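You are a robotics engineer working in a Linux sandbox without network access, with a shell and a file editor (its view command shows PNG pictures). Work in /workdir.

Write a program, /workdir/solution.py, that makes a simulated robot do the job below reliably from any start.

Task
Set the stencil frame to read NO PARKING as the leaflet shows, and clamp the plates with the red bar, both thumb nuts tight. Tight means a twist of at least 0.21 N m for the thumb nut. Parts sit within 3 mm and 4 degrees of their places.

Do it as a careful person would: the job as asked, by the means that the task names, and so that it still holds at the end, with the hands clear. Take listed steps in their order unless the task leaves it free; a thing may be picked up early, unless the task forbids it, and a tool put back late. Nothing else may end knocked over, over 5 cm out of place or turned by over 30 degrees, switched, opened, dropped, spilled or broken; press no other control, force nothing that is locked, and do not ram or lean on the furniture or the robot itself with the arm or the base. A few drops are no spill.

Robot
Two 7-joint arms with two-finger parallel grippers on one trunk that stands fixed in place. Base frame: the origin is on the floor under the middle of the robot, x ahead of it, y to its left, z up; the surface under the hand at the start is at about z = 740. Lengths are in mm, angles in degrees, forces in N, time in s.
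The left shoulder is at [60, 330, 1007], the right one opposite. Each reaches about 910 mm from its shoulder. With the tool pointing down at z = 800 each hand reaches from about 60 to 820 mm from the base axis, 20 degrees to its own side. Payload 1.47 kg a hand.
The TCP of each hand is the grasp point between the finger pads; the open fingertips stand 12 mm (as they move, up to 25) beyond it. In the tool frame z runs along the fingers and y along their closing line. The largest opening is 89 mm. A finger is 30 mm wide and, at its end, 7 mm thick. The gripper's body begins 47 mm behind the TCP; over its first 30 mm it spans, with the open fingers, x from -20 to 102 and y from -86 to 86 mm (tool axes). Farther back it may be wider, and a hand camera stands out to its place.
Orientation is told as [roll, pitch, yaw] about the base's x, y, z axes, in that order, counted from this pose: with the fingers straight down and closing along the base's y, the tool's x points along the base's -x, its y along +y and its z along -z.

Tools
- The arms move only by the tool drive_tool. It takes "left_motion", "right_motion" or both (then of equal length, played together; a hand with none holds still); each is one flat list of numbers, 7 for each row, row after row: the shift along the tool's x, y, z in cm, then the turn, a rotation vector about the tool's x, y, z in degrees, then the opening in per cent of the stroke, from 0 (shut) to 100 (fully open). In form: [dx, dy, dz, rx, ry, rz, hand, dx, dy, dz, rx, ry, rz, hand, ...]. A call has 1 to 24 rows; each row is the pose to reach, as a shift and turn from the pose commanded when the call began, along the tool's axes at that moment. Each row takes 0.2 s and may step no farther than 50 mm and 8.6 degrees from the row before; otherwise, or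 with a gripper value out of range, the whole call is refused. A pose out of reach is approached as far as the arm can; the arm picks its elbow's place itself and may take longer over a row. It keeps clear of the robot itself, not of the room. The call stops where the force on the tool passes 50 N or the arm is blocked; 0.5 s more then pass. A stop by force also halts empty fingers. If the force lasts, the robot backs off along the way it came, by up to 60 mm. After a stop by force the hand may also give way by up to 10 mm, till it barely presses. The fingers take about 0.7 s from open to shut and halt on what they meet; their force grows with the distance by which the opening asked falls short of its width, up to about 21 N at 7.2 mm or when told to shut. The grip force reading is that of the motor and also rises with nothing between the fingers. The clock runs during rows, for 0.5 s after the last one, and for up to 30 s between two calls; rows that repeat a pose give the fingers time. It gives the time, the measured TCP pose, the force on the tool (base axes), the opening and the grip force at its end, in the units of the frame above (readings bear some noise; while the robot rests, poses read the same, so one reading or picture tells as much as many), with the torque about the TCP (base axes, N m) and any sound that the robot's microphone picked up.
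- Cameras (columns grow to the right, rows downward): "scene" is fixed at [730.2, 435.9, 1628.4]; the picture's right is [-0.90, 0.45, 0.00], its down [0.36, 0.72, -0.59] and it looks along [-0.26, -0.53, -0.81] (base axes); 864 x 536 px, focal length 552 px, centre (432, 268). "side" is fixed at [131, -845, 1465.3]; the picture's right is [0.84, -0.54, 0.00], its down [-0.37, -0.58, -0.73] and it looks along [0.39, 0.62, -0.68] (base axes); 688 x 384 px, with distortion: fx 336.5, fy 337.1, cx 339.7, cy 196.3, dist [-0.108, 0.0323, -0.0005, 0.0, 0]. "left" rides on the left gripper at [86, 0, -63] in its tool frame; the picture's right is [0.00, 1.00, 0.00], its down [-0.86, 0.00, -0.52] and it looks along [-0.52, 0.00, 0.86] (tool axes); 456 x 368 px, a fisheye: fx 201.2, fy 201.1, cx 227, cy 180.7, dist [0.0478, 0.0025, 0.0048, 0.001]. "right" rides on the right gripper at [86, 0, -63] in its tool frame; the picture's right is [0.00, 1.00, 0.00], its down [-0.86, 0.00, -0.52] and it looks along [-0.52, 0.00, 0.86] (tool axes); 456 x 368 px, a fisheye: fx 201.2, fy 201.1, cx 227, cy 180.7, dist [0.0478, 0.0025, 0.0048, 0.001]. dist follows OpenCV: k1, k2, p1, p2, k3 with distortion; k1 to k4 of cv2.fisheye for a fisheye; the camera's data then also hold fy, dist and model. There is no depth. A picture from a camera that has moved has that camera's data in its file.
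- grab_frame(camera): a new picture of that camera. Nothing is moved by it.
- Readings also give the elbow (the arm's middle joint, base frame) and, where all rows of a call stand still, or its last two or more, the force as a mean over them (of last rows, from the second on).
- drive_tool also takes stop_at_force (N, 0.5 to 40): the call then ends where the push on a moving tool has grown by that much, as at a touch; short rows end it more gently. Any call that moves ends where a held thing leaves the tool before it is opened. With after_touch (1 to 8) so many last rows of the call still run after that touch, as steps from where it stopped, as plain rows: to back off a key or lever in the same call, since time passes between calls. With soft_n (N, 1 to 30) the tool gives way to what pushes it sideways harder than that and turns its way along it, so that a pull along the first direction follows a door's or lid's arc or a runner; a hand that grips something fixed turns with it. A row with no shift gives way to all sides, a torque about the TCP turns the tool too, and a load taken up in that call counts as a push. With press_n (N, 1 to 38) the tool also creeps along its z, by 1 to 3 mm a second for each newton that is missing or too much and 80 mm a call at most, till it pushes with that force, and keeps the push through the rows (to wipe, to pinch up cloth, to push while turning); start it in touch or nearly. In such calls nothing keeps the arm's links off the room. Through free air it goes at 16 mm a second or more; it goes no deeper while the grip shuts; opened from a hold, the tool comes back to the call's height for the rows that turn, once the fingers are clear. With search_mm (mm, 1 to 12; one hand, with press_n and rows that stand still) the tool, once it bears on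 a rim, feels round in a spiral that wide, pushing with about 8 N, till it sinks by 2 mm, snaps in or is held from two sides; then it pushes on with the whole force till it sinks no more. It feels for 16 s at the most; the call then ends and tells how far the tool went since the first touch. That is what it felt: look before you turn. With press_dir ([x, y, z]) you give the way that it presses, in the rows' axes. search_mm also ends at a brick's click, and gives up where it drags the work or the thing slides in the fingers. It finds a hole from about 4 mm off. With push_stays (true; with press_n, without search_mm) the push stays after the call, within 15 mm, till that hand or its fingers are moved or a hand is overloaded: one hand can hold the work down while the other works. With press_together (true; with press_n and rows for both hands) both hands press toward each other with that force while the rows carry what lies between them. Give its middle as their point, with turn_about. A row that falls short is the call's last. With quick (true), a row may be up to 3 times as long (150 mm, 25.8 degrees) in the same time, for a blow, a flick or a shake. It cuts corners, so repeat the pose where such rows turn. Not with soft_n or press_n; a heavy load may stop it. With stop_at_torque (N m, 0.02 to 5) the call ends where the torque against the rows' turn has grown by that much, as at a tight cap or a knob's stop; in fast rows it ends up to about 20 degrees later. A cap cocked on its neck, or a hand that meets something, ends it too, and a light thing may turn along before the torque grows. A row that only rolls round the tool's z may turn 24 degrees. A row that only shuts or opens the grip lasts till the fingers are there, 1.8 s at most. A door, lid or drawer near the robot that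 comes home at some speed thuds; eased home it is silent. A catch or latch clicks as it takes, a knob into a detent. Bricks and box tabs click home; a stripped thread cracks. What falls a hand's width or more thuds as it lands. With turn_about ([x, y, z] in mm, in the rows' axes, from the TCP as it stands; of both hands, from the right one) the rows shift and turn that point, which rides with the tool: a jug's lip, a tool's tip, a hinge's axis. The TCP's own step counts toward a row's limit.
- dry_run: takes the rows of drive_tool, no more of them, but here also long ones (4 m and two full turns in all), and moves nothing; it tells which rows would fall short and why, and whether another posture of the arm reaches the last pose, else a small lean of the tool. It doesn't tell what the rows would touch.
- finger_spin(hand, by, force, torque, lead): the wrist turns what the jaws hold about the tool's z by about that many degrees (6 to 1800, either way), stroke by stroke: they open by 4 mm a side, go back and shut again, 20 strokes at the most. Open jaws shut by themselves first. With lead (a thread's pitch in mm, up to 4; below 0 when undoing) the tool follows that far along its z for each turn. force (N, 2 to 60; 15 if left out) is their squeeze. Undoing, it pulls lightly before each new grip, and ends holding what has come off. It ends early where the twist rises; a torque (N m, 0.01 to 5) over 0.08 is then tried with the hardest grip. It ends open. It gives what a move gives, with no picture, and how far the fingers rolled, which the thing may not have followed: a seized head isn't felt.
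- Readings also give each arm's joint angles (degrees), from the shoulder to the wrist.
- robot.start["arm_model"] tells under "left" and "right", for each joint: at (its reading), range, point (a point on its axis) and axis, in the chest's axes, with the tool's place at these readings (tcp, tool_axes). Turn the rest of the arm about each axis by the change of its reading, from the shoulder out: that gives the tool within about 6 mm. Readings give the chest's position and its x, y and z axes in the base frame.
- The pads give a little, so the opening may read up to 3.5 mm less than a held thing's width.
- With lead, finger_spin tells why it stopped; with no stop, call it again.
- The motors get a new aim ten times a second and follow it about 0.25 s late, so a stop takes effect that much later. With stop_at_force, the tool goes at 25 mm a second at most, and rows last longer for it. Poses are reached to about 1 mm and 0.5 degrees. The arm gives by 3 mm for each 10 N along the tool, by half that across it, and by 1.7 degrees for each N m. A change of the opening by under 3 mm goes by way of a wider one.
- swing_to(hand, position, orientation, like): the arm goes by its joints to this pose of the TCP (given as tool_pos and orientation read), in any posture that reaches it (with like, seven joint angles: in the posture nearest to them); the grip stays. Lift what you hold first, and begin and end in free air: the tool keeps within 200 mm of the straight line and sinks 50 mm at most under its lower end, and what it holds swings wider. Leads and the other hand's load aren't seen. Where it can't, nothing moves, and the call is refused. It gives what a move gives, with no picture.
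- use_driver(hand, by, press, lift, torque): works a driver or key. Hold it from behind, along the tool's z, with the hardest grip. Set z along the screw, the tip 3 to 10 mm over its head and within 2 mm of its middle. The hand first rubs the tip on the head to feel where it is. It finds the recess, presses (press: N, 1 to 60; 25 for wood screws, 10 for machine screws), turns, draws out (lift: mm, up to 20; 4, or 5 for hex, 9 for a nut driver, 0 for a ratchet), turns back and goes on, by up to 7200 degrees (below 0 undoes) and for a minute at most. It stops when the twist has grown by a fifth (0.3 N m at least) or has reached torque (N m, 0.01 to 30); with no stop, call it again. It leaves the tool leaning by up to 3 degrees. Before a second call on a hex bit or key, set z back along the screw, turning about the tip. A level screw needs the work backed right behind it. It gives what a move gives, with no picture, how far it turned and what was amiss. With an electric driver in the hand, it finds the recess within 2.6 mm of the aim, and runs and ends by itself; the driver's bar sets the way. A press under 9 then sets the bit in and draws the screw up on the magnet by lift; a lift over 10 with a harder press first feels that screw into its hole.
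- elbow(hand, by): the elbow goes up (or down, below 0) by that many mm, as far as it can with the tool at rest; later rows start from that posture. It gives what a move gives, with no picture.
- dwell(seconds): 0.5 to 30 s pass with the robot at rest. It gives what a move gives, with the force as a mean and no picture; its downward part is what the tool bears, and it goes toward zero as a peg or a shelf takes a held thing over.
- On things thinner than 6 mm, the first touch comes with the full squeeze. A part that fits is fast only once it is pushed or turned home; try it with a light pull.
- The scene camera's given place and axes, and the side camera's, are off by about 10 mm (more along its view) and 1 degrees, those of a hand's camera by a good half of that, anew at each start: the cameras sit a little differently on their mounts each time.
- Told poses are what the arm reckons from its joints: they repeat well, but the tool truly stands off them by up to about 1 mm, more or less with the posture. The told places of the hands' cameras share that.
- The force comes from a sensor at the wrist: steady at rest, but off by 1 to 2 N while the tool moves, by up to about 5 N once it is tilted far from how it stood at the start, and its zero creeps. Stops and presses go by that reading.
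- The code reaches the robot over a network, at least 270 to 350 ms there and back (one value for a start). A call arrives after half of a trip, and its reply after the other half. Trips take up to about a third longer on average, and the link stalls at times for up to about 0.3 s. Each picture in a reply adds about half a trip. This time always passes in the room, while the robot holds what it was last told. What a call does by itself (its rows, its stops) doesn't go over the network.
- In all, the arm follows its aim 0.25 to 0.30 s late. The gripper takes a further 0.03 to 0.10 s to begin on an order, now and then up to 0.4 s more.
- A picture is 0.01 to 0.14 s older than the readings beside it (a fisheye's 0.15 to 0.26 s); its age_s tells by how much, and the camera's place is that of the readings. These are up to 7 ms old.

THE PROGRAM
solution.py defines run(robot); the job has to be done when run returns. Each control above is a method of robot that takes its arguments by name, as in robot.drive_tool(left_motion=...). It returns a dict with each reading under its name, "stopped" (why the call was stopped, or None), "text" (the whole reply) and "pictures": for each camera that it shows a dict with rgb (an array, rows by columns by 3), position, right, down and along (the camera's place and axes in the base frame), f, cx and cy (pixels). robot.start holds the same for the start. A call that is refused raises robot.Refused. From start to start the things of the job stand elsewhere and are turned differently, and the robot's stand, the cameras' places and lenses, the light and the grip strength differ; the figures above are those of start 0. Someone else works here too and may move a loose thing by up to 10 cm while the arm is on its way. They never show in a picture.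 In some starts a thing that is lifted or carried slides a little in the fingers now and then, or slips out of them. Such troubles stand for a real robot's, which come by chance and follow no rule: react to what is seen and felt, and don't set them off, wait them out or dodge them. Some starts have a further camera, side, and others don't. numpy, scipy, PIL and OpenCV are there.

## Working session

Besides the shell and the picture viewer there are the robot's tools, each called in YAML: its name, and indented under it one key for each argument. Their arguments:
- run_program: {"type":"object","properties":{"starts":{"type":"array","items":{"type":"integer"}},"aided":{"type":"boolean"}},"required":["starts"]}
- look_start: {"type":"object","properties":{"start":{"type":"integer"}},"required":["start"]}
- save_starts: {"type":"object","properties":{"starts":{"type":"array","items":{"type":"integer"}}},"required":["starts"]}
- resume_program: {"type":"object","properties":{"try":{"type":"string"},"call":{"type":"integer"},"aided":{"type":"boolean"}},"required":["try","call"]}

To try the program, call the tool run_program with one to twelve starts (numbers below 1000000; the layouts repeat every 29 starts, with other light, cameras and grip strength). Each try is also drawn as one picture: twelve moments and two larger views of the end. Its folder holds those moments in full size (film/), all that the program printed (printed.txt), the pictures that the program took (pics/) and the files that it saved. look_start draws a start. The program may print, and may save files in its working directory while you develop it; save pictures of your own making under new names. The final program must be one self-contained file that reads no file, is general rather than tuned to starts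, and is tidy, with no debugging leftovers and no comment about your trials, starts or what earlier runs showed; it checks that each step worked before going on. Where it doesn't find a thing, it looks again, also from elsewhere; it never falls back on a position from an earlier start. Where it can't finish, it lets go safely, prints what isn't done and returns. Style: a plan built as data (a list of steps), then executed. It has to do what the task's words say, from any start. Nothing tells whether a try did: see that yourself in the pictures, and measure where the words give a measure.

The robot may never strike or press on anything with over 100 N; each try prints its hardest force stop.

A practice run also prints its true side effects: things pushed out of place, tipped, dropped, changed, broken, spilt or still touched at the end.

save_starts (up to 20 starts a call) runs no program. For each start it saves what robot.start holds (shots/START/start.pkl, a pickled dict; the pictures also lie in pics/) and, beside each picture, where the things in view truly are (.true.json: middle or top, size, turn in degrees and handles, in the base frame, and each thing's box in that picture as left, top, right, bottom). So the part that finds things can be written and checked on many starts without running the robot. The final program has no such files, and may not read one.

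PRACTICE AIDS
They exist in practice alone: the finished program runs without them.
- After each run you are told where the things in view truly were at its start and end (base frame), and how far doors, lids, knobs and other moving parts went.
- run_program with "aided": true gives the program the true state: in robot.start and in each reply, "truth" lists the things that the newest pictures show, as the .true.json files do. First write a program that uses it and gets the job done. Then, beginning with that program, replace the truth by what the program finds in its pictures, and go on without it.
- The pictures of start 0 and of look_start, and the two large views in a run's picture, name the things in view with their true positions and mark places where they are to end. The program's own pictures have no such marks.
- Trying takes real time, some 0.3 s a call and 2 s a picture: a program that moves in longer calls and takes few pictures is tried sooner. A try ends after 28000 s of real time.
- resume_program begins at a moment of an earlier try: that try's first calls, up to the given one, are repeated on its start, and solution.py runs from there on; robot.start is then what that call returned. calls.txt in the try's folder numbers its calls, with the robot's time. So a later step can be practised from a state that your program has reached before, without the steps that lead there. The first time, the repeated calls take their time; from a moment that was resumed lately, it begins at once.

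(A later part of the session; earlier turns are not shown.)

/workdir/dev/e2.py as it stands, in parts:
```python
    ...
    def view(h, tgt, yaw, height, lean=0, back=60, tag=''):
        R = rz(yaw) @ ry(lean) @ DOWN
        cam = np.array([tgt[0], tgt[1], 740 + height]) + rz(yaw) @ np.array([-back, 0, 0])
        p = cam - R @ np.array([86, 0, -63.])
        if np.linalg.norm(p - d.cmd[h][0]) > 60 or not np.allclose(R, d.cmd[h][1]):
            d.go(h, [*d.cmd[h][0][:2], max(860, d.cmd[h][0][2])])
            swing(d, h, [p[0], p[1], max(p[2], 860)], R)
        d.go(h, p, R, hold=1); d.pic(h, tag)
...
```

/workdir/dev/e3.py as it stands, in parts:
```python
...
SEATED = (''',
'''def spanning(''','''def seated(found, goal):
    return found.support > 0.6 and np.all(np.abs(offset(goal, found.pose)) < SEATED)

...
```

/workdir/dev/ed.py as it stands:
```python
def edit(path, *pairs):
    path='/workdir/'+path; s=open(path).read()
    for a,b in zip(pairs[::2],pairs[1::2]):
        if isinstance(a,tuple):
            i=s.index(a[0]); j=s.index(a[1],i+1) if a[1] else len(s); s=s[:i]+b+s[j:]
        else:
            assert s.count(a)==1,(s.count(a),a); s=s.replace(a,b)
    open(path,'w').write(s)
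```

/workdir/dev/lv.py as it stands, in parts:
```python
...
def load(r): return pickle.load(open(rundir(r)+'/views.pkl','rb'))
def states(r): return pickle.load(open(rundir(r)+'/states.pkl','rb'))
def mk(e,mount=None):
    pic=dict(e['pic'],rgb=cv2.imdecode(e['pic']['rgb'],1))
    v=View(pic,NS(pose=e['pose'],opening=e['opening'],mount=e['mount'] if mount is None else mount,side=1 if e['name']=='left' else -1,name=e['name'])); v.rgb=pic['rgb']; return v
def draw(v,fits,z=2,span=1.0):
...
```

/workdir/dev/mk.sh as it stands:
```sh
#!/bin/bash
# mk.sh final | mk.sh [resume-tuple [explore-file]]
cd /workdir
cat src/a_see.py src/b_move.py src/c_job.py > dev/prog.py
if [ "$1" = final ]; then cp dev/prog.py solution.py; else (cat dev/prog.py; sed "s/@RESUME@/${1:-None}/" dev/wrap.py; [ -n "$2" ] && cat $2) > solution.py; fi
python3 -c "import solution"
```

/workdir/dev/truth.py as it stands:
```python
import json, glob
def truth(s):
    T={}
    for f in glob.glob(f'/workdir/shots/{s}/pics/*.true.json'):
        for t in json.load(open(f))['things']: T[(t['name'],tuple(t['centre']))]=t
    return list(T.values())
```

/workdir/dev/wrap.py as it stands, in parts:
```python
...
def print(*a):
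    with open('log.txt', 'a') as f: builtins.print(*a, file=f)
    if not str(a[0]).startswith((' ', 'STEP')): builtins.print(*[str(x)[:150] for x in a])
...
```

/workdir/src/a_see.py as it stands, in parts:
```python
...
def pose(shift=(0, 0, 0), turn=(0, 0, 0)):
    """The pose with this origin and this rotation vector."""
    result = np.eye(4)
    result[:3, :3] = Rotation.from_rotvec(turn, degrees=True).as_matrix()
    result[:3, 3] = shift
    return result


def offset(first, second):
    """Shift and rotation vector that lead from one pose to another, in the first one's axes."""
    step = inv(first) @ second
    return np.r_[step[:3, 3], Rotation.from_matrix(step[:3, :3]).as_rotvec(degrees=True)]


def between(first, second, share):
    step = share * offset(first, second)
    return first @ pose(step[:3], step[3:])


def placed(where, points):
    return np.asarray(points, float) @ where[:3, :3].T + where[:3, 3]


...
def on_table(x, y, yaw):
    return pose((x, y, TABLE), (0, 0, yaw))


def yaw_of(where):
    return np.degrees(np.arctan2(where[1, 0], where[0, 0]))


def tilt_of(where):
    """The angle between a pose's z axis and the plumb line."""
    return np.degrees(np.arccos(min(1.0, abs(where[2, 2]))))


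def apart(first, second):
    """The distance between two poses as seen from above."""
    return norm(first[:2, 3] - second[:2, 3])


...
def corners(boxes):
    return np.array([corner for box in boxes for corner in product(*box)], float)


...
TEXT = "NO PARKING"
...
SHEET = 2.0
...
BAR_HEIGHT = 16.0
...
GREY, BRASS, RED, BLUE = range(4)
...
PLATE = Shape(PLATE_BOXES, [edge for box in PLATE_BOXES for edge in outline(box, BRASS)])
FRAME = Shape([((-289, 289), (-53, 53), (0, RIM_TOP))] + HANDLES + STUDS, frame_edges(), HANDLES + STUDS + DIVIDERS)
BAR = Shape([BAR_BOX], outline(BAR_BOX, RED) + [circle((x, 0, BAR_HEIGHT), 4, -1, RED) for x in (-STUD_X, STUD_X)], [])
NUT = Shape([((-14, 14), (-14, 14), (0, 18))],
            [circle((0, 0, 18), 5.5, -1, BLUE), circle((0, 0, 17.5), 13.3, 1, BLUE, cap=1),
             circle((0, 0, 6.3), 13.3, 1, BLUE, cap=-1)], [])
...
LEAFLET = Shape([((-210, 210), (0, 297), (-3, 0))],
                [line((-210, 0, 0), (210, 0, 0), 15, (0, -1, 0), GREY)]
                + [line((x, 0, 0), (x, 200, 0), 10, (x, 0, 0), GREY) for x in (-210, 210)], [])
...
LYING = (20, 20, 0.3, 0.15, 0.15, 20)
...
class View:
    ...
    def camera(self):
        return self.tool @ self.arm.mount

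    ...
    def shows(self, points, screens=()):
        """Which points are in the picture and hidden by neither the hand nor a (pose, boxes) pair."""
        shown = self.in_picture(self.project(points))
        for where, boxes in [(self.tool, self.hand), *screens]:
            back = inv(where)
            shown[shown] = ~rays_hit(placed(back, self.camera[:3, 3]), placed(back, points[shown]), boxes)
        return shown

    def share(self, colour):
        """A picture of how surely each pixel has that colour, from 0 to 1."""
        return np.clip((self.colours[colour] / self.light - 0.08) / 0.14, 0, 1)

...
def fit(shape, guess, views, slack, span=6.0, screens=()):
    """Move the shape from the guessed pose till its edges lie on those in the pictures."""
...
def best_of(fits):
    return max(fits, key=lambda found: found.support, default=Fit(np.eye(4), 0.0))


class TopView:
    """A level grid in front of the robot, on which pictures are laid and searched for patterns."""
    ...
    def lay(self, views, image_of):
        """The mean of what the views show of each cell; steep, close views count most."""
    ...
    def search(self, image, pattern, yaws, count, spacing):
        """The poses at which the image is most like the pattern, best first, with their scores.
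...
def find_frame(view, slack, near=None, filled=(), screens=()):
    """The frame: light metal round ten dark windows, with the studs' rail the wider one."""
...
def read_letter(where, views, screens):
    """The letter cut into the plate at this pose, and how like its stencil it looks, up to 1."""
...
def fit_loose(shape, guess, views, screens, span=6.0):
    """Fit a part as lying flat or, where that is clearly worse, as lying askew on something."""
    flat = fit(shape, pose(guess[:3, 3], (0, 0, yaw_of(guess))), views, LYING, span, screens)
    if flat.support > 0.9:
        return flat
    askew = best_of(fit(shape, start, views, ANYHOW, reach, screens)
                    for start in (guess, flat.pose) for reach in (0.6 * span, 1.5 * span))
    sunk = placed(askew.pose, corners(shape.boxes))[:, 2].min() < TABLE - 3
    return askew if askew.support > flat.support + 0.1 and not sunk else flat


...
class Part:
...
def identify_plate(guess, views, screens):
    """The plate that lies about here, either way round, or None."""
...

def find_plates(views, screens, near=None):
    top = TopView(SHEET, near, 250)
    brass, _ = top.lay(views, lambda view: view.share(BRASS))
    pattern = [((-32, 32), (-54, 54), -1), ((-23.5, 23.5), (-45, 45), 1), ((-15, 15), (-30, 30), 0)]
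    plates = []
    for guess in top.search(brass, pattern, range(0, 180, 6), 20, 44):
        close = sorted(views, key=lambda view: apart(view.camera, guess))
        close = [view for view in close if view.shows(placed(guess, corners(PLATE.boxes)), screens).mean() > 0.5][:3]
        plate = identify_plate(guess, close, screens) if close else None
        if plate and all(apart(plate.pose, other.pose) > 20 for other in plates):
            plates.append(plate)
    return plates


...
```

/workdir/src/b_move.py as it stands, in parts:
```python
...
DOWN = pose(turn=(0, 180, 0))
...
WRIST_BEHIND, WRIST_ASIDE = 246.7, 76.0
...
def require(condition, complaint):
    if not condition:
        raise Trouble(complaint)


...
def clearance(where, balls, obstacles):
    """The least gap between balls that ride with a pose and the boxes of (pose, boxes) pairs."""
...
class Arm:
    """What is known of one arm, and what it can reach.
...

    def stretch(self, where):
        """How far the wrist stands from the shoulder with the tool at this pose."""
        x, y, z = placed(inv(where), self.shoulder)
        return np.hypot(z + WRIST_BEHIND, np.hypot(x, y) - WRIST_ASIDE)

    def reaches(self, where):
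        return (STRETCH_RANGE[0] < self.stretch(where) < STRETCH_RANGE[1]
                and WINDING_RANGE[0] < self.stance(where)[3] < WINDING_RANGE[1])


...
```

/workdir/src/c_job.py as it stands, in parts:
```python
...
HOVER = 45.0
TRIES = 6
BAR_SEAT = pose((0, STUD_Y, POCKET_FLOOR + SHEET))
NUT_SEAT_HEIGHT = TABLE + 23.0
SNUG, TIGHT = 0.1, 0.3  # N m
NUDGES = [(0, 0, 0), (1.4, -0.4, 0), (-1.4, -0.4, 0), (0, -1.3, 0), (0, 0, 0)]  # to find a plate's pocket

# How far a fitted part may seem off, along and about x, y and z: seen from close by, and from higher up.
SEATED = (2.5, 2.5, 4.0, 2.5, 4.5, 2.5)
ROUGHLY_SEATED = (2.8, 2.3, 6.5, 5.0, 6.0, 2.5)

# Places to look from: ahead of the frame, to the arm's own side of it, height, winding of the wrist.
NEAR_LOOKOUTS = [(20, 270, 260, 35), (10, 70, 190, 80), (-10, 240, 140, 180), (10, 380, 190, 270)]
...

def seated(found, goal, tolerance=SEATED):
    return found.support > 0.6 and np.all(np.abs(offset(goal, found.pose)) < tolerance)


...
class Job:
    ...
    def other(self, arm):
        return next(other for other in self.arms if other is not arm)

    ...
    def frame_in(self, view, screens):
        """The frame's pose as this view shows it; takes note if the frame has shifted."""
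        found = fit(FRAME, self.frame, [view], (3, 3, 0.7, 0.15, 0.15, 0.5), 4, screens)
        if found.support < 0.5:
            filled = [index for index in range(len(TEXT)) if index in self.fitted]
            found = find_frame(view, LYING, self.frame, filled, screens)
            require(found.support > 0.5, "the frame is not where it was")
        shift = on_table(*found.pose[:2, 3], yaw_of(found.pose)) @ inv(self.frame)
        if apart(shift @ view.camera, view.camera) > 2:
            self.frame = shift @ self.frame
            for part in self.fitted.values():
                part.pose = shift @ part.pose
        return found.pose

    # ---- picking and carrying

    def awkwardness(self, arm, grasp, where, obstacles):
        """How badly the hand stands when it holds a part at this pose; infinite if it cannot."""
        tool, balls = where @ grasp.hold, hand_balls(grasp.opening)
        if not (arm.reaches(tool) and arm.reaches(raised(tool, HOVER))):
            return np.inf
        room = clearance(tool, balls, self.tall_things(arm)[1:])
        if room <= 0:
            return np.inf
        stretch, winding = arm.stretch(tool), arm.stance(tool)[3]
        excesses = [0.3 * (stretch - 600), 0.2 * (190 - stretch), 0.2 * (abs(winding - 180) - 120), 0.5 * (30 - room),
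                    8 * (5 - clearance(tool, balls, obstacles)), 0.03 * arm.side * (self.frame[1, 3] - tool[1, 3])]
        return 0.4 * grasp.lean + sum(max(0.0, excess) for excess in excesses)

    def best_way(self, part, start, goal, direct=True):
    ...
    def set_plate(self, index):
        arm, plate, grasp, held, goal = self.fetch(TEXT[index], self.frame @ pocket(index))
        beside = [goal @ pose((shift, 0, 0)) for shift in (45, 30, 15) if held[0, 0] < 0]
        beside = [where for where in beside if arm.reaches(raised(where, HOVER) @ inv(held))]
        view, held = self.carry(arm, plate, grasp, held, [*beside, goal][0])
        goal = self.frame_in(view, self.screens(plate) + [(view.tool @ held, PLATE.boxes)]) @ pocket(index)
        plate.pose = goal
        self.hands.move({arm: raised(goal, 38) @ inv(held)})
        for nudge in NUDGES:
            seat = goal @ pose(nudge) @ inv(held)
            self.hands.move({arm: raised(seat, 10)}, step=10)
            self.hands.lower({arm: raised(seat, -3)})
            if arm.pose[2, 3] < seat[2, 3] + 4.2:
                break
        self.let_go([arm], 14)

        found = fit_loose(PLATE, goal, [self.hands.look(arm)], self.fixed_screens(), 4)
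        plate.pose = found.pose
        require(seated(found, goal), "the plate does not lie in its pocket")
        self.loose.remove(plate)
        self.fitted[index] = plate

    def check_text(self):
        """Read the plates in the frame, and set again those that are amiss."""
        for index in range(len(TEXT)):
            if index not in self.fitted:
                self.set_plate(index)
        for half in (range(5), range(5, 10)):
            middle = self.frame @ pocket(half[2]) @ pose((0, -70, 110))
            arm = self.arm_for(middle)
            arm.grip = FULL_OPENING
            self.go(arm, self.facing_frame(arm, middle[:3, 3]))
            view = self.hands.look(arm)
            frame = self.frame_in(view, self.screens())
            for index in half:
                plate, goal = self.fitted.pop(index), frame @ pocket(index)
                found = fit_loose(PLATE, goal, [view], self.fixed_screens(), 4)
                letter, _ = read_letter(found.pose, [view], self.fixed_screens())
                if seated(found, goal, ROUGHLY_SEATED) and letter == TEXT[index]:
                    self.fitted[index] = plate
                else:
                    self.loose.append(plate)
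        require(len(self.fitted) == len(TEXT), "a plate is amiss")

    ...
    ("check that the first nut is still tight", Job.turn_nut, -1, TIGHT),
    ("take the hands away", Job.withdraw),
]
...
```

```bash
cd /workdir/dev && cat > t12.py <<'E'
from lv import *
from multiprocessing import Pool
def one(d):
    r=d.split('/')[-1]; L=load(r); S=states(r)
    if 2 not in S: return r
    s=S[2]; V=[mk(e,s['mounts'][e['name']=='right']) for e in L if e['who']=='survey']
    if not V: return r
    screens=[(s['leaflet'],LEAFLET.boxes),(s['frame'],FRAME.screens)]
    top = TopView(BAR_HEIGHT - 3)
    red, _ = top.lay(V, lambda view: view.share(RED))
    pattern = [((-330, 330), (-25, 25), -1), ((-286, 286), (-11, 11), 1)]
    g=top.search(red, pattern, np.arange(0, 180, 1.5), 1, 50)
    if r=='014_start5':
        cv2.imwrite('/workdir/v/b.png',np.uint8(255*red))
    f=fit_loose(BAR,g[0],V,screens,12) if g else None
    if r=='014_start5':
        ims=[draw(v,[(BAR,f.pose,screens)] if f else [],1) for v in V]; cv2.imwrite('/workdir/v/a.png',np.vstack([np.hstack(ims[:4]),np.hstack(ims[4:8])]))
    return r,len(s['loose']),''.join(sorted(p[0][0] for p in s['loose'])),(round(f.support,2),offset(g[0],f.pose)) if g else None
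if __name__=='__main__':
    for r in Pool(2).imap(one,sorted(glob.glob('/workdir/runs/01[014]*'))): print(r)
E
python3 t12.py
```

```text
('010_start10', 12, ' GIKNNOPRbnn', (np.float64(0.56), array([ 0.57,  0.52,  0.05,  0.06, -0.04,  0.08])))
('010_start24', 13, ' AGIKNNOPRbnn', (np.float64(0.54), array([ 0.25, -0.23,  0.44,  0.  , -0.05,  0.76])))
('010_start28', 13, ' AGIKNNOPRbnn', (np.float64(0.64), array([1.87, 0.86, 0.3 , 0.02, 0.2 , 0.75])))
('011_start10', 12, ' GIKNNOPRbnn', (np.float64(0.56), array([ 0.72,  0.46,  0.03,  0.05, -0.02,  0.07])))
('011_start14', 13, ' AGIKNNOPRbnn', (np.float64(0.56), array([-0.81,  0.21,  0.25, -0.01, -0.22, -0.31])))
('011_start17', 13, ' AGIKNNOPRbnn', (np.float64(0.73), array([1.07, 0.68, 0.26, 0.03, 0.01, 0.29])))
('011_start2', 13, ' AGIKNNOPRbnn', (np.float64(0.6), array([-0.89,  0.23,  0.08,  0.  , -0.18, -0.06])))
('011_start21', 13, ' AGIKNNOPRbnn', (np.float64(0.67), array([-3.76,  1.35,  0.43,  0.01,  0.04,  0.4 ])))
('011_start24', 13, ' AGIKNNOPRbnn', (np.float64(0.52), array([-0.29,  0.06,  0.04,  0.  , -0.17,  0.69])))
('011_start28', 12, ' AGIKNNPRbnn', (np.float64(0.6), array([-1.14,  0.76, -0.05,  0.02,  0.2 ,  0.75])))
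('011_start5', 12, ' AGIKNNOPRnn', (np.float64(0.5), array([-1.12,  0.73,  0.25,  0.04, -0.04, -0.42])))
('014_start1', 13, ' AGIKNNOPRbnn', (np.float64(0.56), array([-1.02,  1.39,  0.16, -0.01, -0.1 , -0.59])))
('014_start11', 12, ' AGKNNOPRbnn', (np.float64(0.53), array([-1.33,  2.22, -0.27,  0.01,  0.05,  0.67])))
('014_start12', 13, ' AGIKNNOPRbnn', (np.float64(0.58), array([ 0.55,  0.64, -0.17,  0.  , -0.14, -0.55])))
('014_start13', 13, ' AGIKNNOPRbnn', (np.float64(0.63), array([-0.46, -0.82, -0.53, -0.01, -0.21,  0.07])))
('014_start17', 13, ' AGIKNNOPRbnn', (np.float64(0.74), array([1.06, 0.61, 0.23, 0.02, 0.02, 0.29])))
('014_start3', 13, ' AGIKNNOPRbnn', (np.float64(0.69), array([ 1.05,  1.46, -0.03,  0.12,  0.04,  0.15])))
('014_start4', 13, ' AGIKNNOPRbnn', (np.float64(0.64), array([-0.79, -0.38,  0.27,  0.01, -0.08, -0.16])))
('014_start5', 12, ' AGIKNNOPRnn', (np.float64(0.49), array([-1.19,  0.77,  0.08,  0.05, -0.08, -0.39])))
('014_start6', 12, ' AGIKNNOPRbn', (np.float64(0.6), array([-5.75,  1.31, -0.25,  0.04,  0.05,  0.52])))
('014_start7', 13, ' AGIKNNOPRbnn', (np.float64(0.63), array([ 0.13,  1.25, -0.07, -0.  , -0.03, -0.19])))
('014_start8', 12, ' GIKNNOPRbnn', (np.float64(0.53), array([ 0.36,  2.23, -0.02,  0.  , -0.2 , -0.37])))
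('014_start9', 12, ' AGIKNOPRbnn', (np.float64(0.52), array([-3.07, -0.43, -0.43,  0.01,  0.03, -0.32])))
```

View /workdir/v/a.png

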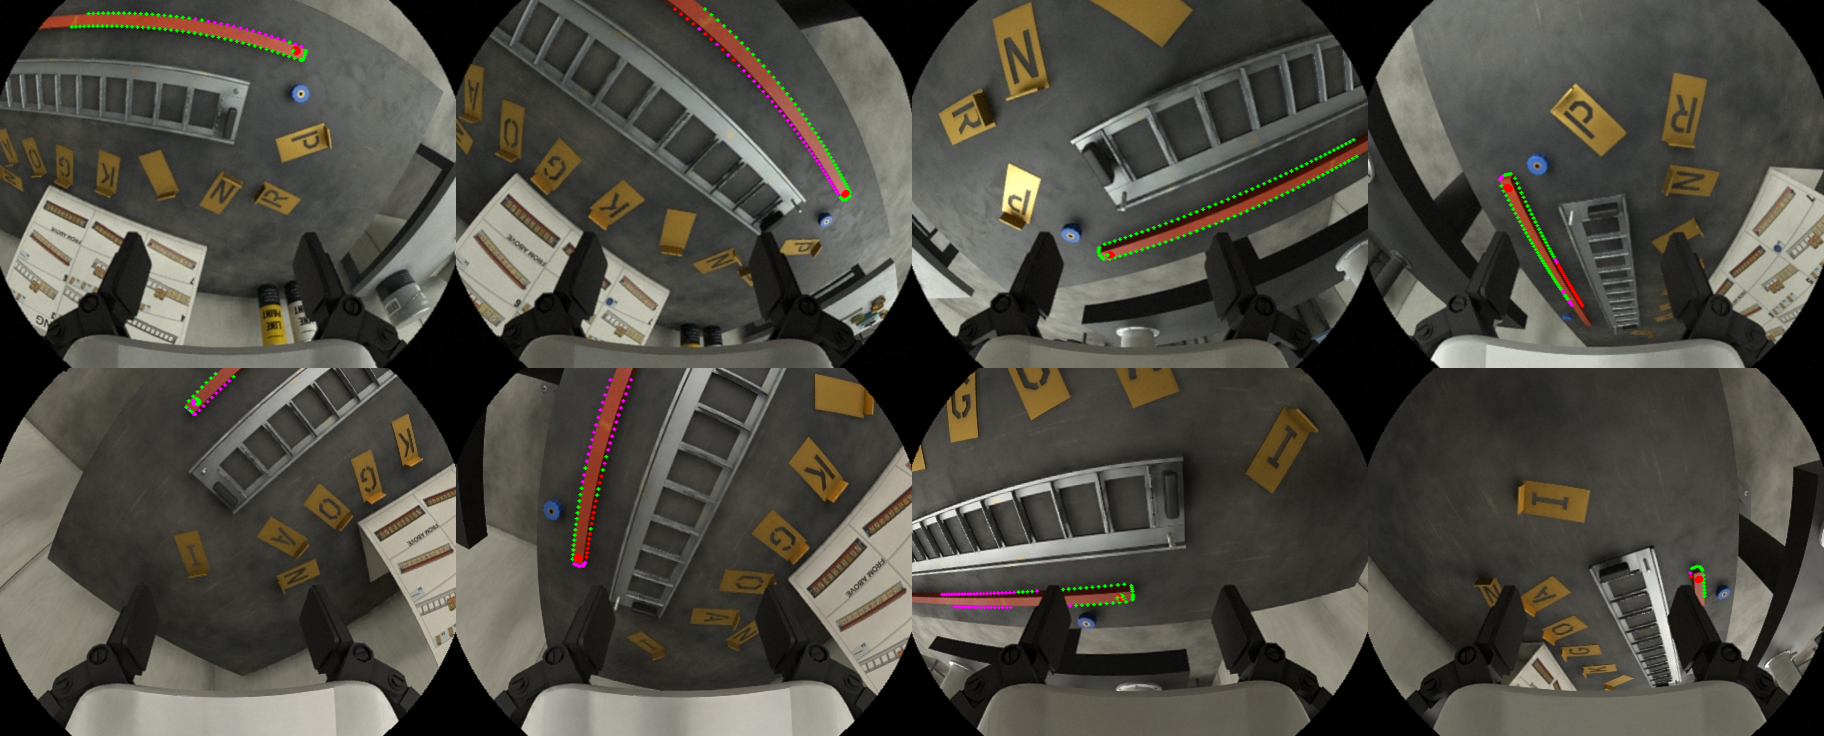

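```bash
cd /workdir/dev && cat > t13.py <<'E'
from lv import *
from truth import truth
from multiprocessing import Pool
def one(r):
    L=load(r); S=states(r); s=S[2]; V=[mk(e,s['mounts'][e['name']=='right']) for e in L if e['who']=='survey']
    screens=[(s['leaflet'],LEAFLET.boxes),(s['frame'],FRAME.screens)]
    n=int(r.split('start')[1]); T=truth(n); out=[r]
    for k in (29,58,87,116):
        try: T+=[t for t in truth(n+k) if not any(u['name']==t['name'] and norm(np.subtract(u['centre'],t['centre']))<25 for u in T)]
        except Exception: pass
    for t in T:
        w=on_table(*t['centre'][:2],t['yaw'])
        if ('plate' in t['name'] or 'nut' in t['name']) and not any(apart(w,p[2])<10 for p in s['loose']):
            sh=PLATE if 'plate' in t['name'] else NUT
            out.append(f"\n {t['name']} at {placed(inv(s['frame']),w[:3,3])[:2]}")
            for i,v in sorted(enumerate(V),key=lambda iv: apart(iv[1].camera,w)):
                sv=v.shows(placed(w,corners(sh.boxes)),screens).mean()
                if sv>0.2:
                    f=fit_loose(sh,w,[v],screens); l=read_letter(f.pose,[v],screens)
                    out.append(f"\n    v{i} d{apart(v.camera,w):.0f} shows{sv:.1f} s{f.support:.2f} {l[0]}{l[1]:.2f} {offset(w,f.pose)}")
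    return ''.join(out)
if __name__=='__main__':
    for r in Pool(2).imap(one,['011_start10','011_start28','014_start11','014_start6','014_start8','014_start9']): print(r)
E
python3 t13.py
```

```text
011_start10
 letter a plate at [324.46 270.47]
    v7 d328 shows1.0 s0.87 A0.69 [ 0.47 -0.49  0.06 -0.   -0.04  1.21]
    v4 d341 shows0.7 s0.83 A0.66 [-4.71  1.73  0.01  0.   -0.   -1.56]
    v5 d449 shows0.8 s0.85 None0.00 [-3.45  5.98 -0.01  0.    0.01 -0.13]
011_start28
 letter o plate at [350.43 124.04]
    v6 d115 shows0.5 s1.00 O0.98 [-1.11 -1.15  0.11 -0.05  0.01 -0.34]
    v7 d186 shows1.0 s0.96 O0.94 [-0.5  -0.22 -0.07 -0.01  0.03  0.03]
    v4 d219 shows1.0 s0.83 O0.87 [-3.64 -0.97 -0.04  0.01  0.02 -1.24]
    v5 d388 shows1.0 s0.99 O0.86 [-3.81  5.42 -1.35  1.44 -0.04  0.64]
014_start11
 letter i plate at [394.51 213.5 ]
    v7 d228 shows1.0 s0.94 I0.93 [ 0.56 -0.61 -0.03  0.01  0.01  0.79]
    v4 d319 shows1.0 s0.93 I0.81 [-1.97 -3.19 -0.03 -0.    0.01  1.5 ]
    v5 d465 shows1.0 s0.89 I0.63 [-9.43 -1.06  2.14  3.82  0.11  5.99]
014_start6
 thumb nut at [-404.61  137.15]
    v3 d168 shows1.0 s0.89  0.80 [ 0.74  0.38  0.01 -0.   -0.01 -0.  ]
    v2 d182 shows0.2 s0.00 None0.00 [0. 0. 0. 0. 0. 0.]
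    v0 d260 shows1.0 s0.69  0.97 [ 1.11  0.35  0.    0.    0.   -0.  ]
    v1 d437 shows1.0 s0.42  0.97 [-3.18  2.11  0.    0.    0.    0.  ]
014_start8
 letter a plate at [359.81 223.76]
    v7 d255 shows1.0 s0.97 A0.81 [ 0.69 -0.11 -0.09 -0.   -0.02  0.19]
    v4 d312 shows1.0 s0.91 A0.74 [ 3.92 -3.38 -0.04 -0.02 -0.03 -0.18]
    v5 d446 shows1.0 s0.73 A0.67 [ 1.76 -7.66 -0.05 -0.01 -0.    0.67]
014_start9
 letter n plate at [422.99 269.13]
    v7 d303 shows1.0 s0.99 N0.93 [ 0.27 -0.36  0.01 -0.05  0.01  0.44]
    v4 d387 shows1.0 s0.99 N0.77 [ 0.02  4.23 -0.01  0.04  0.01 -0.24]
    v5 d522 shows1.0 s0.96  0.68 [5.97 5.89 0.01 0.02 0.01 0.33]
```

```bash
cd /workdir/dev && python3 - <<'E'
from ed import edit
edit('src/a_see.py',
("def find_plates(",""),
'''def closest(views, shape, where, screens):
    """The three views that show a part at this pose from closest by."""
    showing = [view for view in views if view.shows(placed(where, corners(shape.boxes)), screens).mean() > 0.5]
    return sorted(showing, key=lambda view: norm(view.camera[:3, 3] - where[:3, 3]))[:3]


def find_plates(views, screens, near=None):
    top = TopView(SHEET, near, 250)
    brass, _ = top.lay(views, lambda view: view.share(BRASS))
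    pattern = [((-32, 32), (-54, 54), -1), ((-23.5, 23.5), (-45, 45), 1), ((-15, 15), (-30, 30), 0)]
    plates = []
    for guess in top.search(brass, pattern, range(0, 180, 6), 20, 44):
        readings = (identify_plate(guess, [view], screens) for view in closest(views, PLATE, guess, screens))
        plate = next(filter(None, readings), None)
        if plate and all(apart(plate.pose, other.pose) > 20 for other in plates):
            plates.append(plate)
    return plates


def find_bar(views, screens):
    top = TopView(BAR_HEIGHT - 3)
    red, _ = top.lay(views, lambda view: view.share(RED))
    pattern = [((-330, 330), (-25, 25), -1), ((-286, 286), (-11, 11), 1)]
    found = best_of(fit_loose(BAR, guess, views, screens, 12)
                    for guess in top.search(red, pattern, np.arange(0, 180, 1.5), 1, 50))
    return [Part("bar", BAR, found.pose)] if found.support > 0.3 else []


def find_nuts(views, screens, near=None):
    top = TopView(14, near, 250)
    blue, _ = top.lay(views, lambda view: view.share(BLUE))
    pattern = [((-26, 26), (-26, 26), -1), ((-19, 19), (-19, 19), 0), ((-13, 13), (-13, 13), 1)]
    fits = [best_of(fit_loose(NUT, guess, [view], screens) for view in closest(views, NUT, guess, screens))
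            for guess in top.search(blue, pattern, [0], 5, 26)]
    return [Part("nut", NUT, found.pose) for found in fits if found.support > 0.6]
''')
E
./mk.sh; cat > t14.py <<'E'
from lv import *
from truth import truth
from multiprocessing import Pool
def one(d):
    r=d.split('/')[-1]
    L=load(r); S=states(r); s=S[2]; V=[mk(e,s['mounts'][e['name']=='right']) for e in L if e['who']=='survey']
    screens=[(s['leaflet'],LEAFLET.boxes),(s['frame'],FRAME.screens)]
    n=int(r.split('start')[1])%29; T=truth(n); out=[r]
    for k in (29,58,87,116):
        try: T+=[t for t in truth(n+k) if not any(u['name']==t['name'] and norm(np.subtract(u['centre'],t['centre']))<25 for u in T)]
        except Exception: pass
    P=find_plates(V,screens)+find_nuts(V,screens)+find_bar(V,screens)
    out.append(''.join(sorted(p.name[0] for p in P)))
    for p in P:
        t=min(T,key=lambda t: norm(p.pose[:2,3]-t['centre'][:2])); w=on_table(*t['centre'][:2],t['yaw']); o=offset(w,p.pose)
        if norm(o[:3])>4 or tilt_of(p.pose)>3: out.append(f"\n   {p.name}/{t['name']} {o[:3]} {tilt_of(p.pose):.0f}")
    return ' '.join(out)
if __name__=='__main__':
    for r in Pool(2).imap(one,sorted(glob.glob('/workdir/runs/'+(sys.argv[1] if sys.argv[1:] else '01[014]')+'*'))): print(r)
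E
python3 t14.py
```

```text
010_start10  AGIKNNOPRbnn
010_start24  AGIKNNOPRbnn
010_start28  AGIKNNOPRbnn
011_start10  AGIKNNOPRbnn
011_start14  AGIKNNOPRbnn
011_start17  AGIKNNOPRbnn
011_start2  AGIKNNOPRbnn
011_start21  AGIKNNOPRbnn
011_start24  AGIKNNOPRbnn
011_start28  AGIKNNOPRbnn 
   A/letter a plate [4.53 3.42 1.77] 3
011_start5  AGIKNNOPRbnn
014_start1  AGIKNNOPRbnn
014_start11   AGIKNNOPRbnn 
   O/letter o plate [-2.66 -1.09  0.82] 4 
    /blank plate [ 0.68 25.66 -0.35] 2
014_start12  AGIKNNOPRbnn
014_start13  AGIKNNOPRbnn
014_start17  AGIKNNOPRbnn
014_start3  AGIKNNOPRbnn
014_start4  AGIKNNOPRbnn
014_start5  AGIKNNOPRbnn
014_start6  AGIKNNOPRbnn
014_start7  AGIKNNOPRbnn 
   P/letter p plate [ 0.17 -0.9   2.84] 5
014_start8  AGIKNNOPRbnn
014_start9  AGIKNNOPRbnn 
   P/letter p plate [ 0.77 -0.3  -0.73] 4
```

```bash
cd /workdir/dev && cat > t15.py <<'E'
from lv import *
import re
rows=[]
for d in sorted(glob.glob('/workdir/runs/01[0-4]*')):
    n=int(d.split('start')[1]); st=pickle.load(open(f'/workdir/shots/{n}/start.pkl','rb')); A={'l':Arm('left',1,st),'r':Arm('right',-1,st)}
    for l in open(d+'/log.txt'):
        for m in re.finditer(r' ([lr]) \[([^\]]*)\] \[([^\]]*)\] F.*?q\[([^\]]*)\]',l):
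            p=eval(m[2]); o=eval(m[3]); q=np.array(m[4].split(),float); a=A[m[1]]
            w=pose(p,Rotation.from_euler('xyz',o,degrees=True).as_rotvec(degrees=True))@DOWN
            x,y,z=placed(inv(w),a.shoulder); ang=np.degrees(np.arctan2(np.hypot(x,y)-WRIST_ASIDE,-z-WRIST_BEHIND))
            rows.append((a.stretch(w),ang,*q))
            if abs(q[5])<22: print(d[-12:],l[:45],round(a.stretch(w)),round(ang),q)
R=np.array(rows); print(len(R))
for lo in range(140,640,40):
    k=(R[:,0]>=lo)&(R[:,0]<lo+40)&(np.abs(R[:,6])<15)
    if k.any(): print(lo,k.sum(),np.percentile(R[k,1]-R[k,7],[5,50,95]))
E
python3 t15.py | tail -50; grep -h "fell short\|stopped:" ../runs/01[0-4]*/log.txt | cut -c1-150
```

```text
/011_start10   c67 t160.4 drive go>travel>follow l [490.2, 315 85 [ 24.   5. -33. 145. -18.  21.  54.]
/011_start10   c69 t162.1 drive fetch>move>follow l [491.0 309 77 [ 24.  11. -33. 146. -20.  12.  56.]
/011_start10   c70 t164.8 drive set_plate>fetch>lower l [4 309 75 [ 23.  14. -31. 146. -18.  10.  55.]
/011_start10   c71 t166.2 drive fetch>let_go>set_grip l [4 309 75 [ 23.  14. -31. 146. -18.  10.  55.]
/011_start10   c72 t167.7 drive lift>move>follow l [489.9, 309 83 [ 25.   4. -34. 146. -23.  19.  57.]
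/011_start10   c183 t384.2 drive fetch>move>follow r [569. 390 69 [ 33.  35. -47. 126.  45.  15.  -1.]
/011_start10   c184 t386.6 drive set_plate>fetch>lower r [ 392 67 [ 31.  36. -44. 126.  47.  14.  -3.]
/011_start10   c185 t388.1 drive fetch>let_go>set_grip r [ 391 67 [ 31.  36. -44. 126.  47.  14.  -3.]
/011_start10   c186 t389.5 drive lift>move>follow r [568.6 389 74 [ 39.  32. -54. 127.  40.  19.   2.]
/011_start14   c30 t79.3 drive fetch>move>follow l [677.3, 474 65 [ 39.  38. -25. 108.  26.  16.  -2.]
/011_start14   c31 t81.8 drive set_plate>fetch>lower l [67 475 64 [ 38.  40. -23. 108.  27.  15.  -2.]
/011_start14   c32 t83.2 drive fetch>let_go>set_grip l [67 475 64 [ 38.  40. -23. 108.  27.  14.  -3.]
/011_start14   c33 t84.7 drive lift>move>follow l [676.2,  473 69 [ 41.  35. -28. 109.  24.  19.   0.]
/014_start11   c257 t629.5 drive pick>take>lower r [389.0, 253 88 [  9.  -1.   8. 158.  -4.  19.   6.]
/014_start11   c258 t631.0 drive pick>take>set_grip r [388 253 88 [  9.  -1.   8. 158.  -4.  19.   6.]
s/014_start5   c89 t192.8 drive go>travel>follow r [465.1, 278 69 [-15.   5.  43. 149.  50.   5. -66.]
s/014_start5   c91 t194.7 drive fetch>move>follow r [462.8 259 53 [ -16.   15.   45.  139.  116.    1. -136.]
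s/014_start5   c92 t196.5 drive set_plate>fetch>lower r [4 259 52 [ -14.   15.   42.  139.  119.    1. -139.]
s/014_start5   c93 t197.9 drive fetch>let_go>set_grip r [4 258 52 [ -14.   15.   42.  139.  119.    1. -139.]
s/014_start5   c94 t199.4 drive lift>move>follow r [462.6, 255 62 [ -27.    2.   56.  147.   86.    8. -100.]
s/014_start6   c60 t139.5 drive go>travel>follow l [419.1, 241 76 [  95.   13. -110.  160.   10.    7.   21.]
s/014_start6   c62 t141.4 drive fetch>move>follow l [419.5 240 67 [ 55.  11. -73. 160.   0.  -2.  29.]
s/014_start6   c63 t144.0 drive set_plate>fetch>lower l [4 240 65 [ 44.  12. -61. 160.   0.  -4.  30.]
s/014_start6   c64 t145.5 drive fetch>let_go>set_grip l [4 240 65 [ 44.  12. -61. 160.   0.  -4.  30.]
s/014_start6   c65 t147.0 drive lift>move>follow l [418.7, 239 76 [  97.   12. -113.  161.    8.    6.   23.]
4361
140 10 [68.96 69.75 70.34]
180 50 [69.36 70.34 71.  ]
220 224 [68.34 69.17 70.01]
260 258 [66.22 67.52 68.62]
300 502 [63.36 64.8  66.3 ]
340 576 [60.31 62.16 63.6 ]
380 419 [56.75 59.11 60.58]
420 453 [53.13 55.06 56.42]
460 387 [48.48 50.52 52.5 ]
500 234 [43.2  45.56 48.11]
540 150 [37.58 40.33 43.24]
580 268 [29.43 32.84 36.45]
620 70 [22.7  24.89 27.62]
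   TEXT fingers rolled: 849.0 | strokes: 7 | stopped: the twist at the wrist rose to the torque asked for
   TEXT fingers rolled: 132.0 | strokes: 3 | stopped: the twist at the wrist rose to the torque asked for
lay the bar over the studs: the move was stopped: stopped in row 9 (right hand): the held thing left the tool; the commanded pose is now the measured 
   TEXT fingers rolled: 849.0 | strokes: 7 | stopped: the twist at the wrist rose to the torque asked for
   TEXT fingers rolled: 851.0 | strokes: 7 | stopped: the twist at the wrist rose to the torque asked for
   TEXT fingers rolled: 260.0 | strokes: 4 | stopped: the twist at the wrist rose to the torque asked for
   TEXT fingers rolled: 1.0 | strokes: 2 | stopped: the twist at the wrist rose to the torque asked for
   TEXT fingers rolled: 1.0 | strokes: 2 | stopped: the twist at the wrist rose to the torque asked for
set plate 8, 'I': the move was stopped: stopped in row 11 (right hand): the held thing left the tool; the commanded pose is now the measured one
   TEXT fingers rolled: 82.0 | strokes: 3 | stopped: the twist at the wrist rose to the torque asked for
   TEXT fingers rolled: 148.0 | strokes: 3 | stopped: the twist at the wrist rose to the torque asked for
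   TEXT fingers rolled: 10.0 | strokes: 2 | stopped: the twist at the wrist rose to the torque asked for
   TEXT fingers rolled: 1.0 | strokes: 2 | stopped: the twist at the wrist rose to the torque asked for
   TEXT fingers rolled: 831.0 | strokes: 7 | stopped: the twist at the wrist rose to the torque asked for
   TEXT fingers rolled: 160.0 | strokes: 3 | stopped: the twist at the wrist rose to the torque asked for
   TEXT fingers rolled: 30.0 | strokes: 2 | stopped: the twist at the wrist rose to the torque asked for
   TEXT fingers rolled: 1.0 | strokes: 2 | stopped: the twist at the wrist rose to the torque asked for
   TEXT fingers rolled: 830.0 | strokes: 7 | stopped: the twist at the wrist rose to the torque asked for
   TEXT fingers rolled: 208.0 | strokes: 4 | stopped: the twist at the wrist rose to the torque asked for
   TEXT fingers rolled: 0.0 | strokes: 2 | stopped: the twist at the wrist rose to the torque asked for
   TEXT fingers rolled: 1.0 | strokes: 2 | stopped: the twist at the wrist rose to the torque asked for
   TEXT fingers rolled: 803.0 | strokes: 7 | stopped: the twist at the wrist rose to the torque asked for
   TEXT fingers rolled: 132.0 | strokes: 3 | stopped: the twist at the wrist rose to the torque asked for
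   TEXT fingers rolled: 19.0 | strokes: 2 | stopped: the twist at the wrist rose to the torque asked for
   TEXT fingers rolled: 1.0 | strokes: 2 | stopped: the twist at the wrist rose to the torque asked for
   TEXT fingers rolled: 798.0 | strokes: 7 | stopped: the twist at the wrist rose to the torque asked for
   TEXT fingers rolled: 160.0 | strokes: 3 | stopped: the twist at the wrist rose to the torque asked for
   TEXT fingers rolled: 37.0 | strokes: 2 | stopped: the twist at the wrist rose to the torque asked for
   TEXT fingers rolled: 29.0 | strokes: 2 | stopped: the twist at the wrist rose to the torque asked for
set plate 9, 'N': the move was stopped: stopped in row 2 (right hand): the held thing left the tool; the commanded pose is now the measured one
   TEXT fingers rolled: 868.0 | strokes: 7 | stopped: the twist at the wrist rose to the torque asked for
   TEXT fingers rolled: 238.0 | strokes: 4 | stopped: it turns too hard, or the strokes slip, at about 0.29 N m
   TEXT fingers rolled: 21.0 | strokes: 2 | stopped: the twist at the wrist rose to the torque asked for
   TEXT fingers rolled: 1.0 | strokes: 2 | stopped: the twist at the wrist rose to the torque asked for
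   TEXT fingers rolled: 27.0 | strokes: 2 | stopped: the twist at the wrist rose to the torque asked for
   TEXT fingers rolled: 855.0 | strokes: 7 | stopped: the twist at the wrist rose to the torque asked for
   TEXT fingers rolled: 219.0 | strokes: 4 | stopped: the twist at the wrist rose to the torque asked for
   TEXT fingers rolled: 30.0 | strokes: 2 | stopped: the twist at the wrist rose to the torque asked for
   TEXT fingers rolled: 1.0 | strokes: 2 | stopped: the twist at the wrist rose to the torque asked for
   TEXT fingers rolled: 847.0 | strokes: 7 | stopped: the twist at the wrist rose to the torque asked for
   TEXT fingers rolled: 120.0 | strokes: 3 | stopped: it turns too hard, or the strokes slip, at about 0.24 N m
   TEXT fingers rolled: 1.0 | strokes: 2 | stopped: the twist at the wrist rose to the torque asked for
   TEXT fingers rolled: 1.0 | strokes: 2 | stopped: the twist at the wrist rose to the torque asked for
   TEXT fingers rolled: 1.0 | strokes: 2 | stopped: the twist at the wrist rose to the torque asked for
   TEXT fingers rolled: 821.0 | strokes: 7 | stopped: the twist at the wrist rose to the torque asked for
   TEXT fingers rolled: 266.0 | strokes: 4 | stopped: it turns too hard, or the strokes slip, at about 0.26 N m
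   TEXT fingers rolled: 21.0 | strokes: 2 | stopped: the twist at the wrist rose to the torque asked for
   TEXT fingers rolled: 17.0 | strokes: 2 | stopped: the twist at the wrist rose to the torque asked for
   TEXT fingers rolled: 2.0 | strokes: 2 | stopped: the twist at the wrist rose to the torque asked for
   TEXT fingers rolled: 867.0 | strokes: 7 | stopped: the twist at the wrist rose to the torque asked for
   TEXT fingers rolled: 289.0 | strokes: 4 | stopped: the twist at the wrist rose to the torque asked for
   TEXT fingers rolled: 1.0 | strokes: 2 | stopped: the twist at the wrist rose to the torque asked for
   TEXT fingers rolled: 10.0 | strokes: 2 | stopped: the twist at the wrist rose to the torque asked for
   TEXT fingers rolled: 802.0 | strokes: 7 | stopped: the twist at the wrist rose to the torque asked for
   TEXT fingers rolled: 130.0 | strokes: 3 | stopped: the twist at the wrist rose to the torque asked for
   TEXT fingers rolled: 20.0 | strokes: 2 | stopped: the twist at the wrist rose to the torque asked for
   TEXT fingers rolled: 18.0 | strokes: 2 | stopped: the twist at the wrist rose to the torque asked for
set plate 5, 'A': the move was stopped: stopped in row 1 (right hand): the held thing left the tool; the commanded pose is now the measured one
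lay the bar over the studs: the move was stopped: stopped in row 1 (left hand): the held thing left the tool; the commanded pose is now the measured o
   TEXT fingers rolled: 842.0 | strokes: 7 | stopped: the twist at the wrist rose to the torque asked for
   TEXT fingers rolled: 223.0 | strokes: 5 | stopped: the twist at the wrist rose to the torque asked for
   TEXT fingers rolled: 390.0 | strokes: 5 | stopped: the twist at the wrist rose to the torque asked for
   TEXT fingers rolled: 178.0 | strokes: 4 | stopped: the twist at the wrist rose to the torque asked for
   TEXT fingers rolled: 754.0 | strokes: 7 | stopped: the twist at the wrist rose to the torque asked for
   TEXT fingers rolled: 31.0 | strokes: 2 | stopped: the twist at the wrist rose to the torque asked for
   TEXT fingers rolled: 179.0 | strokes: 4 | stopped: the twist at the wrist rose to the torque asked for
   TEXT fingers rolled: 1.0 | strokes: 2 | stopped: the twist at the wrist rose to the torque asked for
   TEXT fingers rolled: 847.0 | strokes: 7 | stopped: the twist at the wrist rose to the torque asked for
   TEXT fingers rolled: 299.0 | strokes: 4 | stopped: the twist at the wrist rose to the torque asked for
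   TEXT fingers rolled: 342.0 | strokes: 7 | stopped: the twist at the wrist rose to the torque asked for
   TEXT fingers rolled: 17.0 | strokes: 2 | stopped: the twist at the wrist rose to the torque asked for
```

```bash
cd /workdir/dev && python3 - <<'E'
from ed import edit
edit('src/a_see.py',
"flat.support + 0.1 and not sunk","flat.support + 0.05 and not sunk",
"all(apart(plate.pose, other.pose) > 20 for other in plates)","all(apart(plate.pose, other.pose) > 35 for other in plates)")
edit('src/b_move.py',
("    def stretch(self, where):","    def reaches("),
'''    def wrist(self, where):
        """Where the wrist stands from the shoulder with the tool at this pose: along its z, and across."""
        x, y, z = placed(inv(where), self.shoulder)
        return -z - WRIST_BEHIND, np.hypot(x, y) - WRIST_ASIDE

    def stretch(self, where):
        return np.hypot(*self.wrist(where))

    def wrist_bend(self, where):
        """The angle between forearm and tool; the arm steers badly where it is near zero."""
        along, across = self.wrist(where)
        forearm = np.interp(self.stretch(where), (200, 360, 520, 640), (70, 62, 46, 24))
        return np.degrees(np.arctan2(across, along)) - forearm

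''')
edit('src/c_job.py',
("# How far a fitted part may seem off","# Places to look from"),
'''SEATED = (5.0, 2.3, 6.5, 5.0, 6.3, 3.0)  # how far off a fitted part may seem, along and about x, y and z

''',
"  # to find a plate's pocket\n\n","  # to find a plate's pocket\n",
"def seated(found, goal, tolerance=SEATED):","def seated(found, goal):",
"< tolerance)","< SEATED)",
"seated(found, goal, ROUGHLY_SEATED)","seated(found, goal)",
("        found = fit(FRAME, self.frame, [view], (3, 3, 0.7","    # ---- picking and carrying"),
'''        found = fit(FRAME, self.frame, [view], (3, 3, 0.7, 0.15, 0.15, 0.5), 5, screens)
        if found.crosswise < 8:
            found = fit(FRAME, self.frame, [view], (0.01, 3, 0.7, 0.15, 0.15, 0.5), 5, screens)
        if found.support < 0.5:
            filled = [index for index in range(len(TEXT)) if index in self.fitted]
            found = find_frame(view, LYING, self.frame, filled, screens)
            require(found.support > 0.5, "the frame is not where it was")
        seen = on_table(*found.pose[:2, 3], yaw_of(found.pose))
        drift = apart(seen @ inv(self.frame) @ view.camera, view.camera)
        shift = between(self.frame, seen, 1 - SIGHT_ERROR / max(drift, SIGHT_ERROR)) @ inv(self.frame)
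        self.frame = shift @ self.frame
        for part in self.fitted.values():
            part.pose = shift @ part.pose
        return found.pose

''',
"TRIES = 6\n","TRIES = 8\nSIGHT_ERROR = 2.0\n",
("        excesses = [0.3","        return 0.4 * grasp.lean"),
'''        excesses = [0.3 * (stretch - 600), 0.2 * (190 - stretch), 0.2 * (abs(winding - 180) - 120),
                    0.7 * (20 - arm.wrist_bend(tool)), 0.5 * (30 - room), 8 * (5 - clearance(tool, balls, obstacles)),
                    0.03 * arm.side * (self.frame[1, 3] - tool[1, 3])]
''',
'''    ("take the hands away"''','''    ("check that the second nut is still tight", Job.turn_nut, 1, TIGHT),
    ("take the hands away"''')
E
./mk.sh; python3 mock.py | cut -c1-200; cat t9.py | head -40
```

```text
0 picks 12 t402 cpu2 
1 picks 12 t397 cpu2  l:c10/l0
2 picks 13 t420 cpu4 Rl:c7/l15x Nr:c9/l20
3 picks 12 t390 cpu2 
4 picks 12 t386 cpu2 
5 picks 12 t388 cpu2 Or:c10/l0  l:c8/l15 Kr:c18/l20 Gr:c13/l10
6 picks 12 t390 cpu2 Rl:c9/l20
7 picks 12 t390 cpu2 
8 picks 12 t390 cpu2 
9 picks 12 t388 cpu2 Ar:c8/l0 Kl:c8/l0
10 picks 15 t452 cpu9 Nl:c6/l15x  l:c8/l15x Ar:c12/l20 Kr:c9/l20 Gr:c8/l20x
11 picks 12 t383 cpu2 Ol:c13/l20 Ir:c23/l5
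12 picks 12 t392 cpu2  l:c12/l0
13 picks 12 t396 cpu2 
14 picks 12 t390 cpu5 Nl:c22/l0  l:c29/l15 Kr:c12/l0
15 picks 12 t393 cpu4 Or:c12/l10 Kl:c11/l20 Nr:c20/l25
16 picks 12 t394 cpu2 Nl:c10/l20
17 picks 12 t399 cpu4 Nl:c20/l25 Rl:c9/l5 Kr:c19/l15
18 picks 12 t393 cpu2 
19 picks 12 t387 cpu5 Kl:c20/l20 Gr:c18/l20
20 picks 12 t396 cpu2 
21 picks 12 t390 cpu2 Nl:c14/l0 Or:c8/l0 Kl:c19/l15 Nr:c9/l5 nutl:c10/l0
22 picks 13 t414 cpu4 Kl:c16/l25x
23 picks 12 t391 cpu2 Rl:c9/l0
24 picks 12 t431 cpu2 
25 picks 12 t391 cpu2 Or:c14/l0 Ar:c11/l5 Rl:c10/l15
26 picks 12 t394 cpu2 nutl:c8/l0 nutr:c8/l0
27 picks 12 t411 cpu2 
28 picks 12 t390 cpu2  r:c20/l5
from lv import *
for d in sorted(glob.glob('/workdir/runs/01[14]*')):
    r=d.split('/')[-1]; L=load(r); S=states(r); F=S[2]['frame']; out=[]
    for n in range(2,12):
        if n not in S: continue
        es=[e for e in L if e['call']>S[n]['calls'] and e['who']=='carry' and any(f[0]=='FRAME' for f in e['fits'])]
        if not es: continue
        e=es[0]; f=[f for f in e['fits'] if f[0]=='FRAME'][0]; v=mk(e)
        scr=[(F@pocket(i),PLATE.boxes) for i in range(n-2)]+f[6][-1:]
        g=fit(FRAME,F,[v],f[4],4,scr); out.append(f"{e['name'][0]}{offset(F,g.pose)[0]:.1f}/{g.crosswise}")
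    print(r[2:].replace('_start',':'),*out)
ims=[]
for r,k in (('014_start6',47),('014_start6',50),('014_start6',51)):
    e=load(r)[k]; v=mk(e); f=[f for f in e['fits'] if f[0]=='PLATE'][0]
    ims.append(draw(v,[(PLATE,f[2],f[6])],3)[330:780,520:1070])
cv2.imwrite('/workdir/v/a.png',np.hstack(ims))
```

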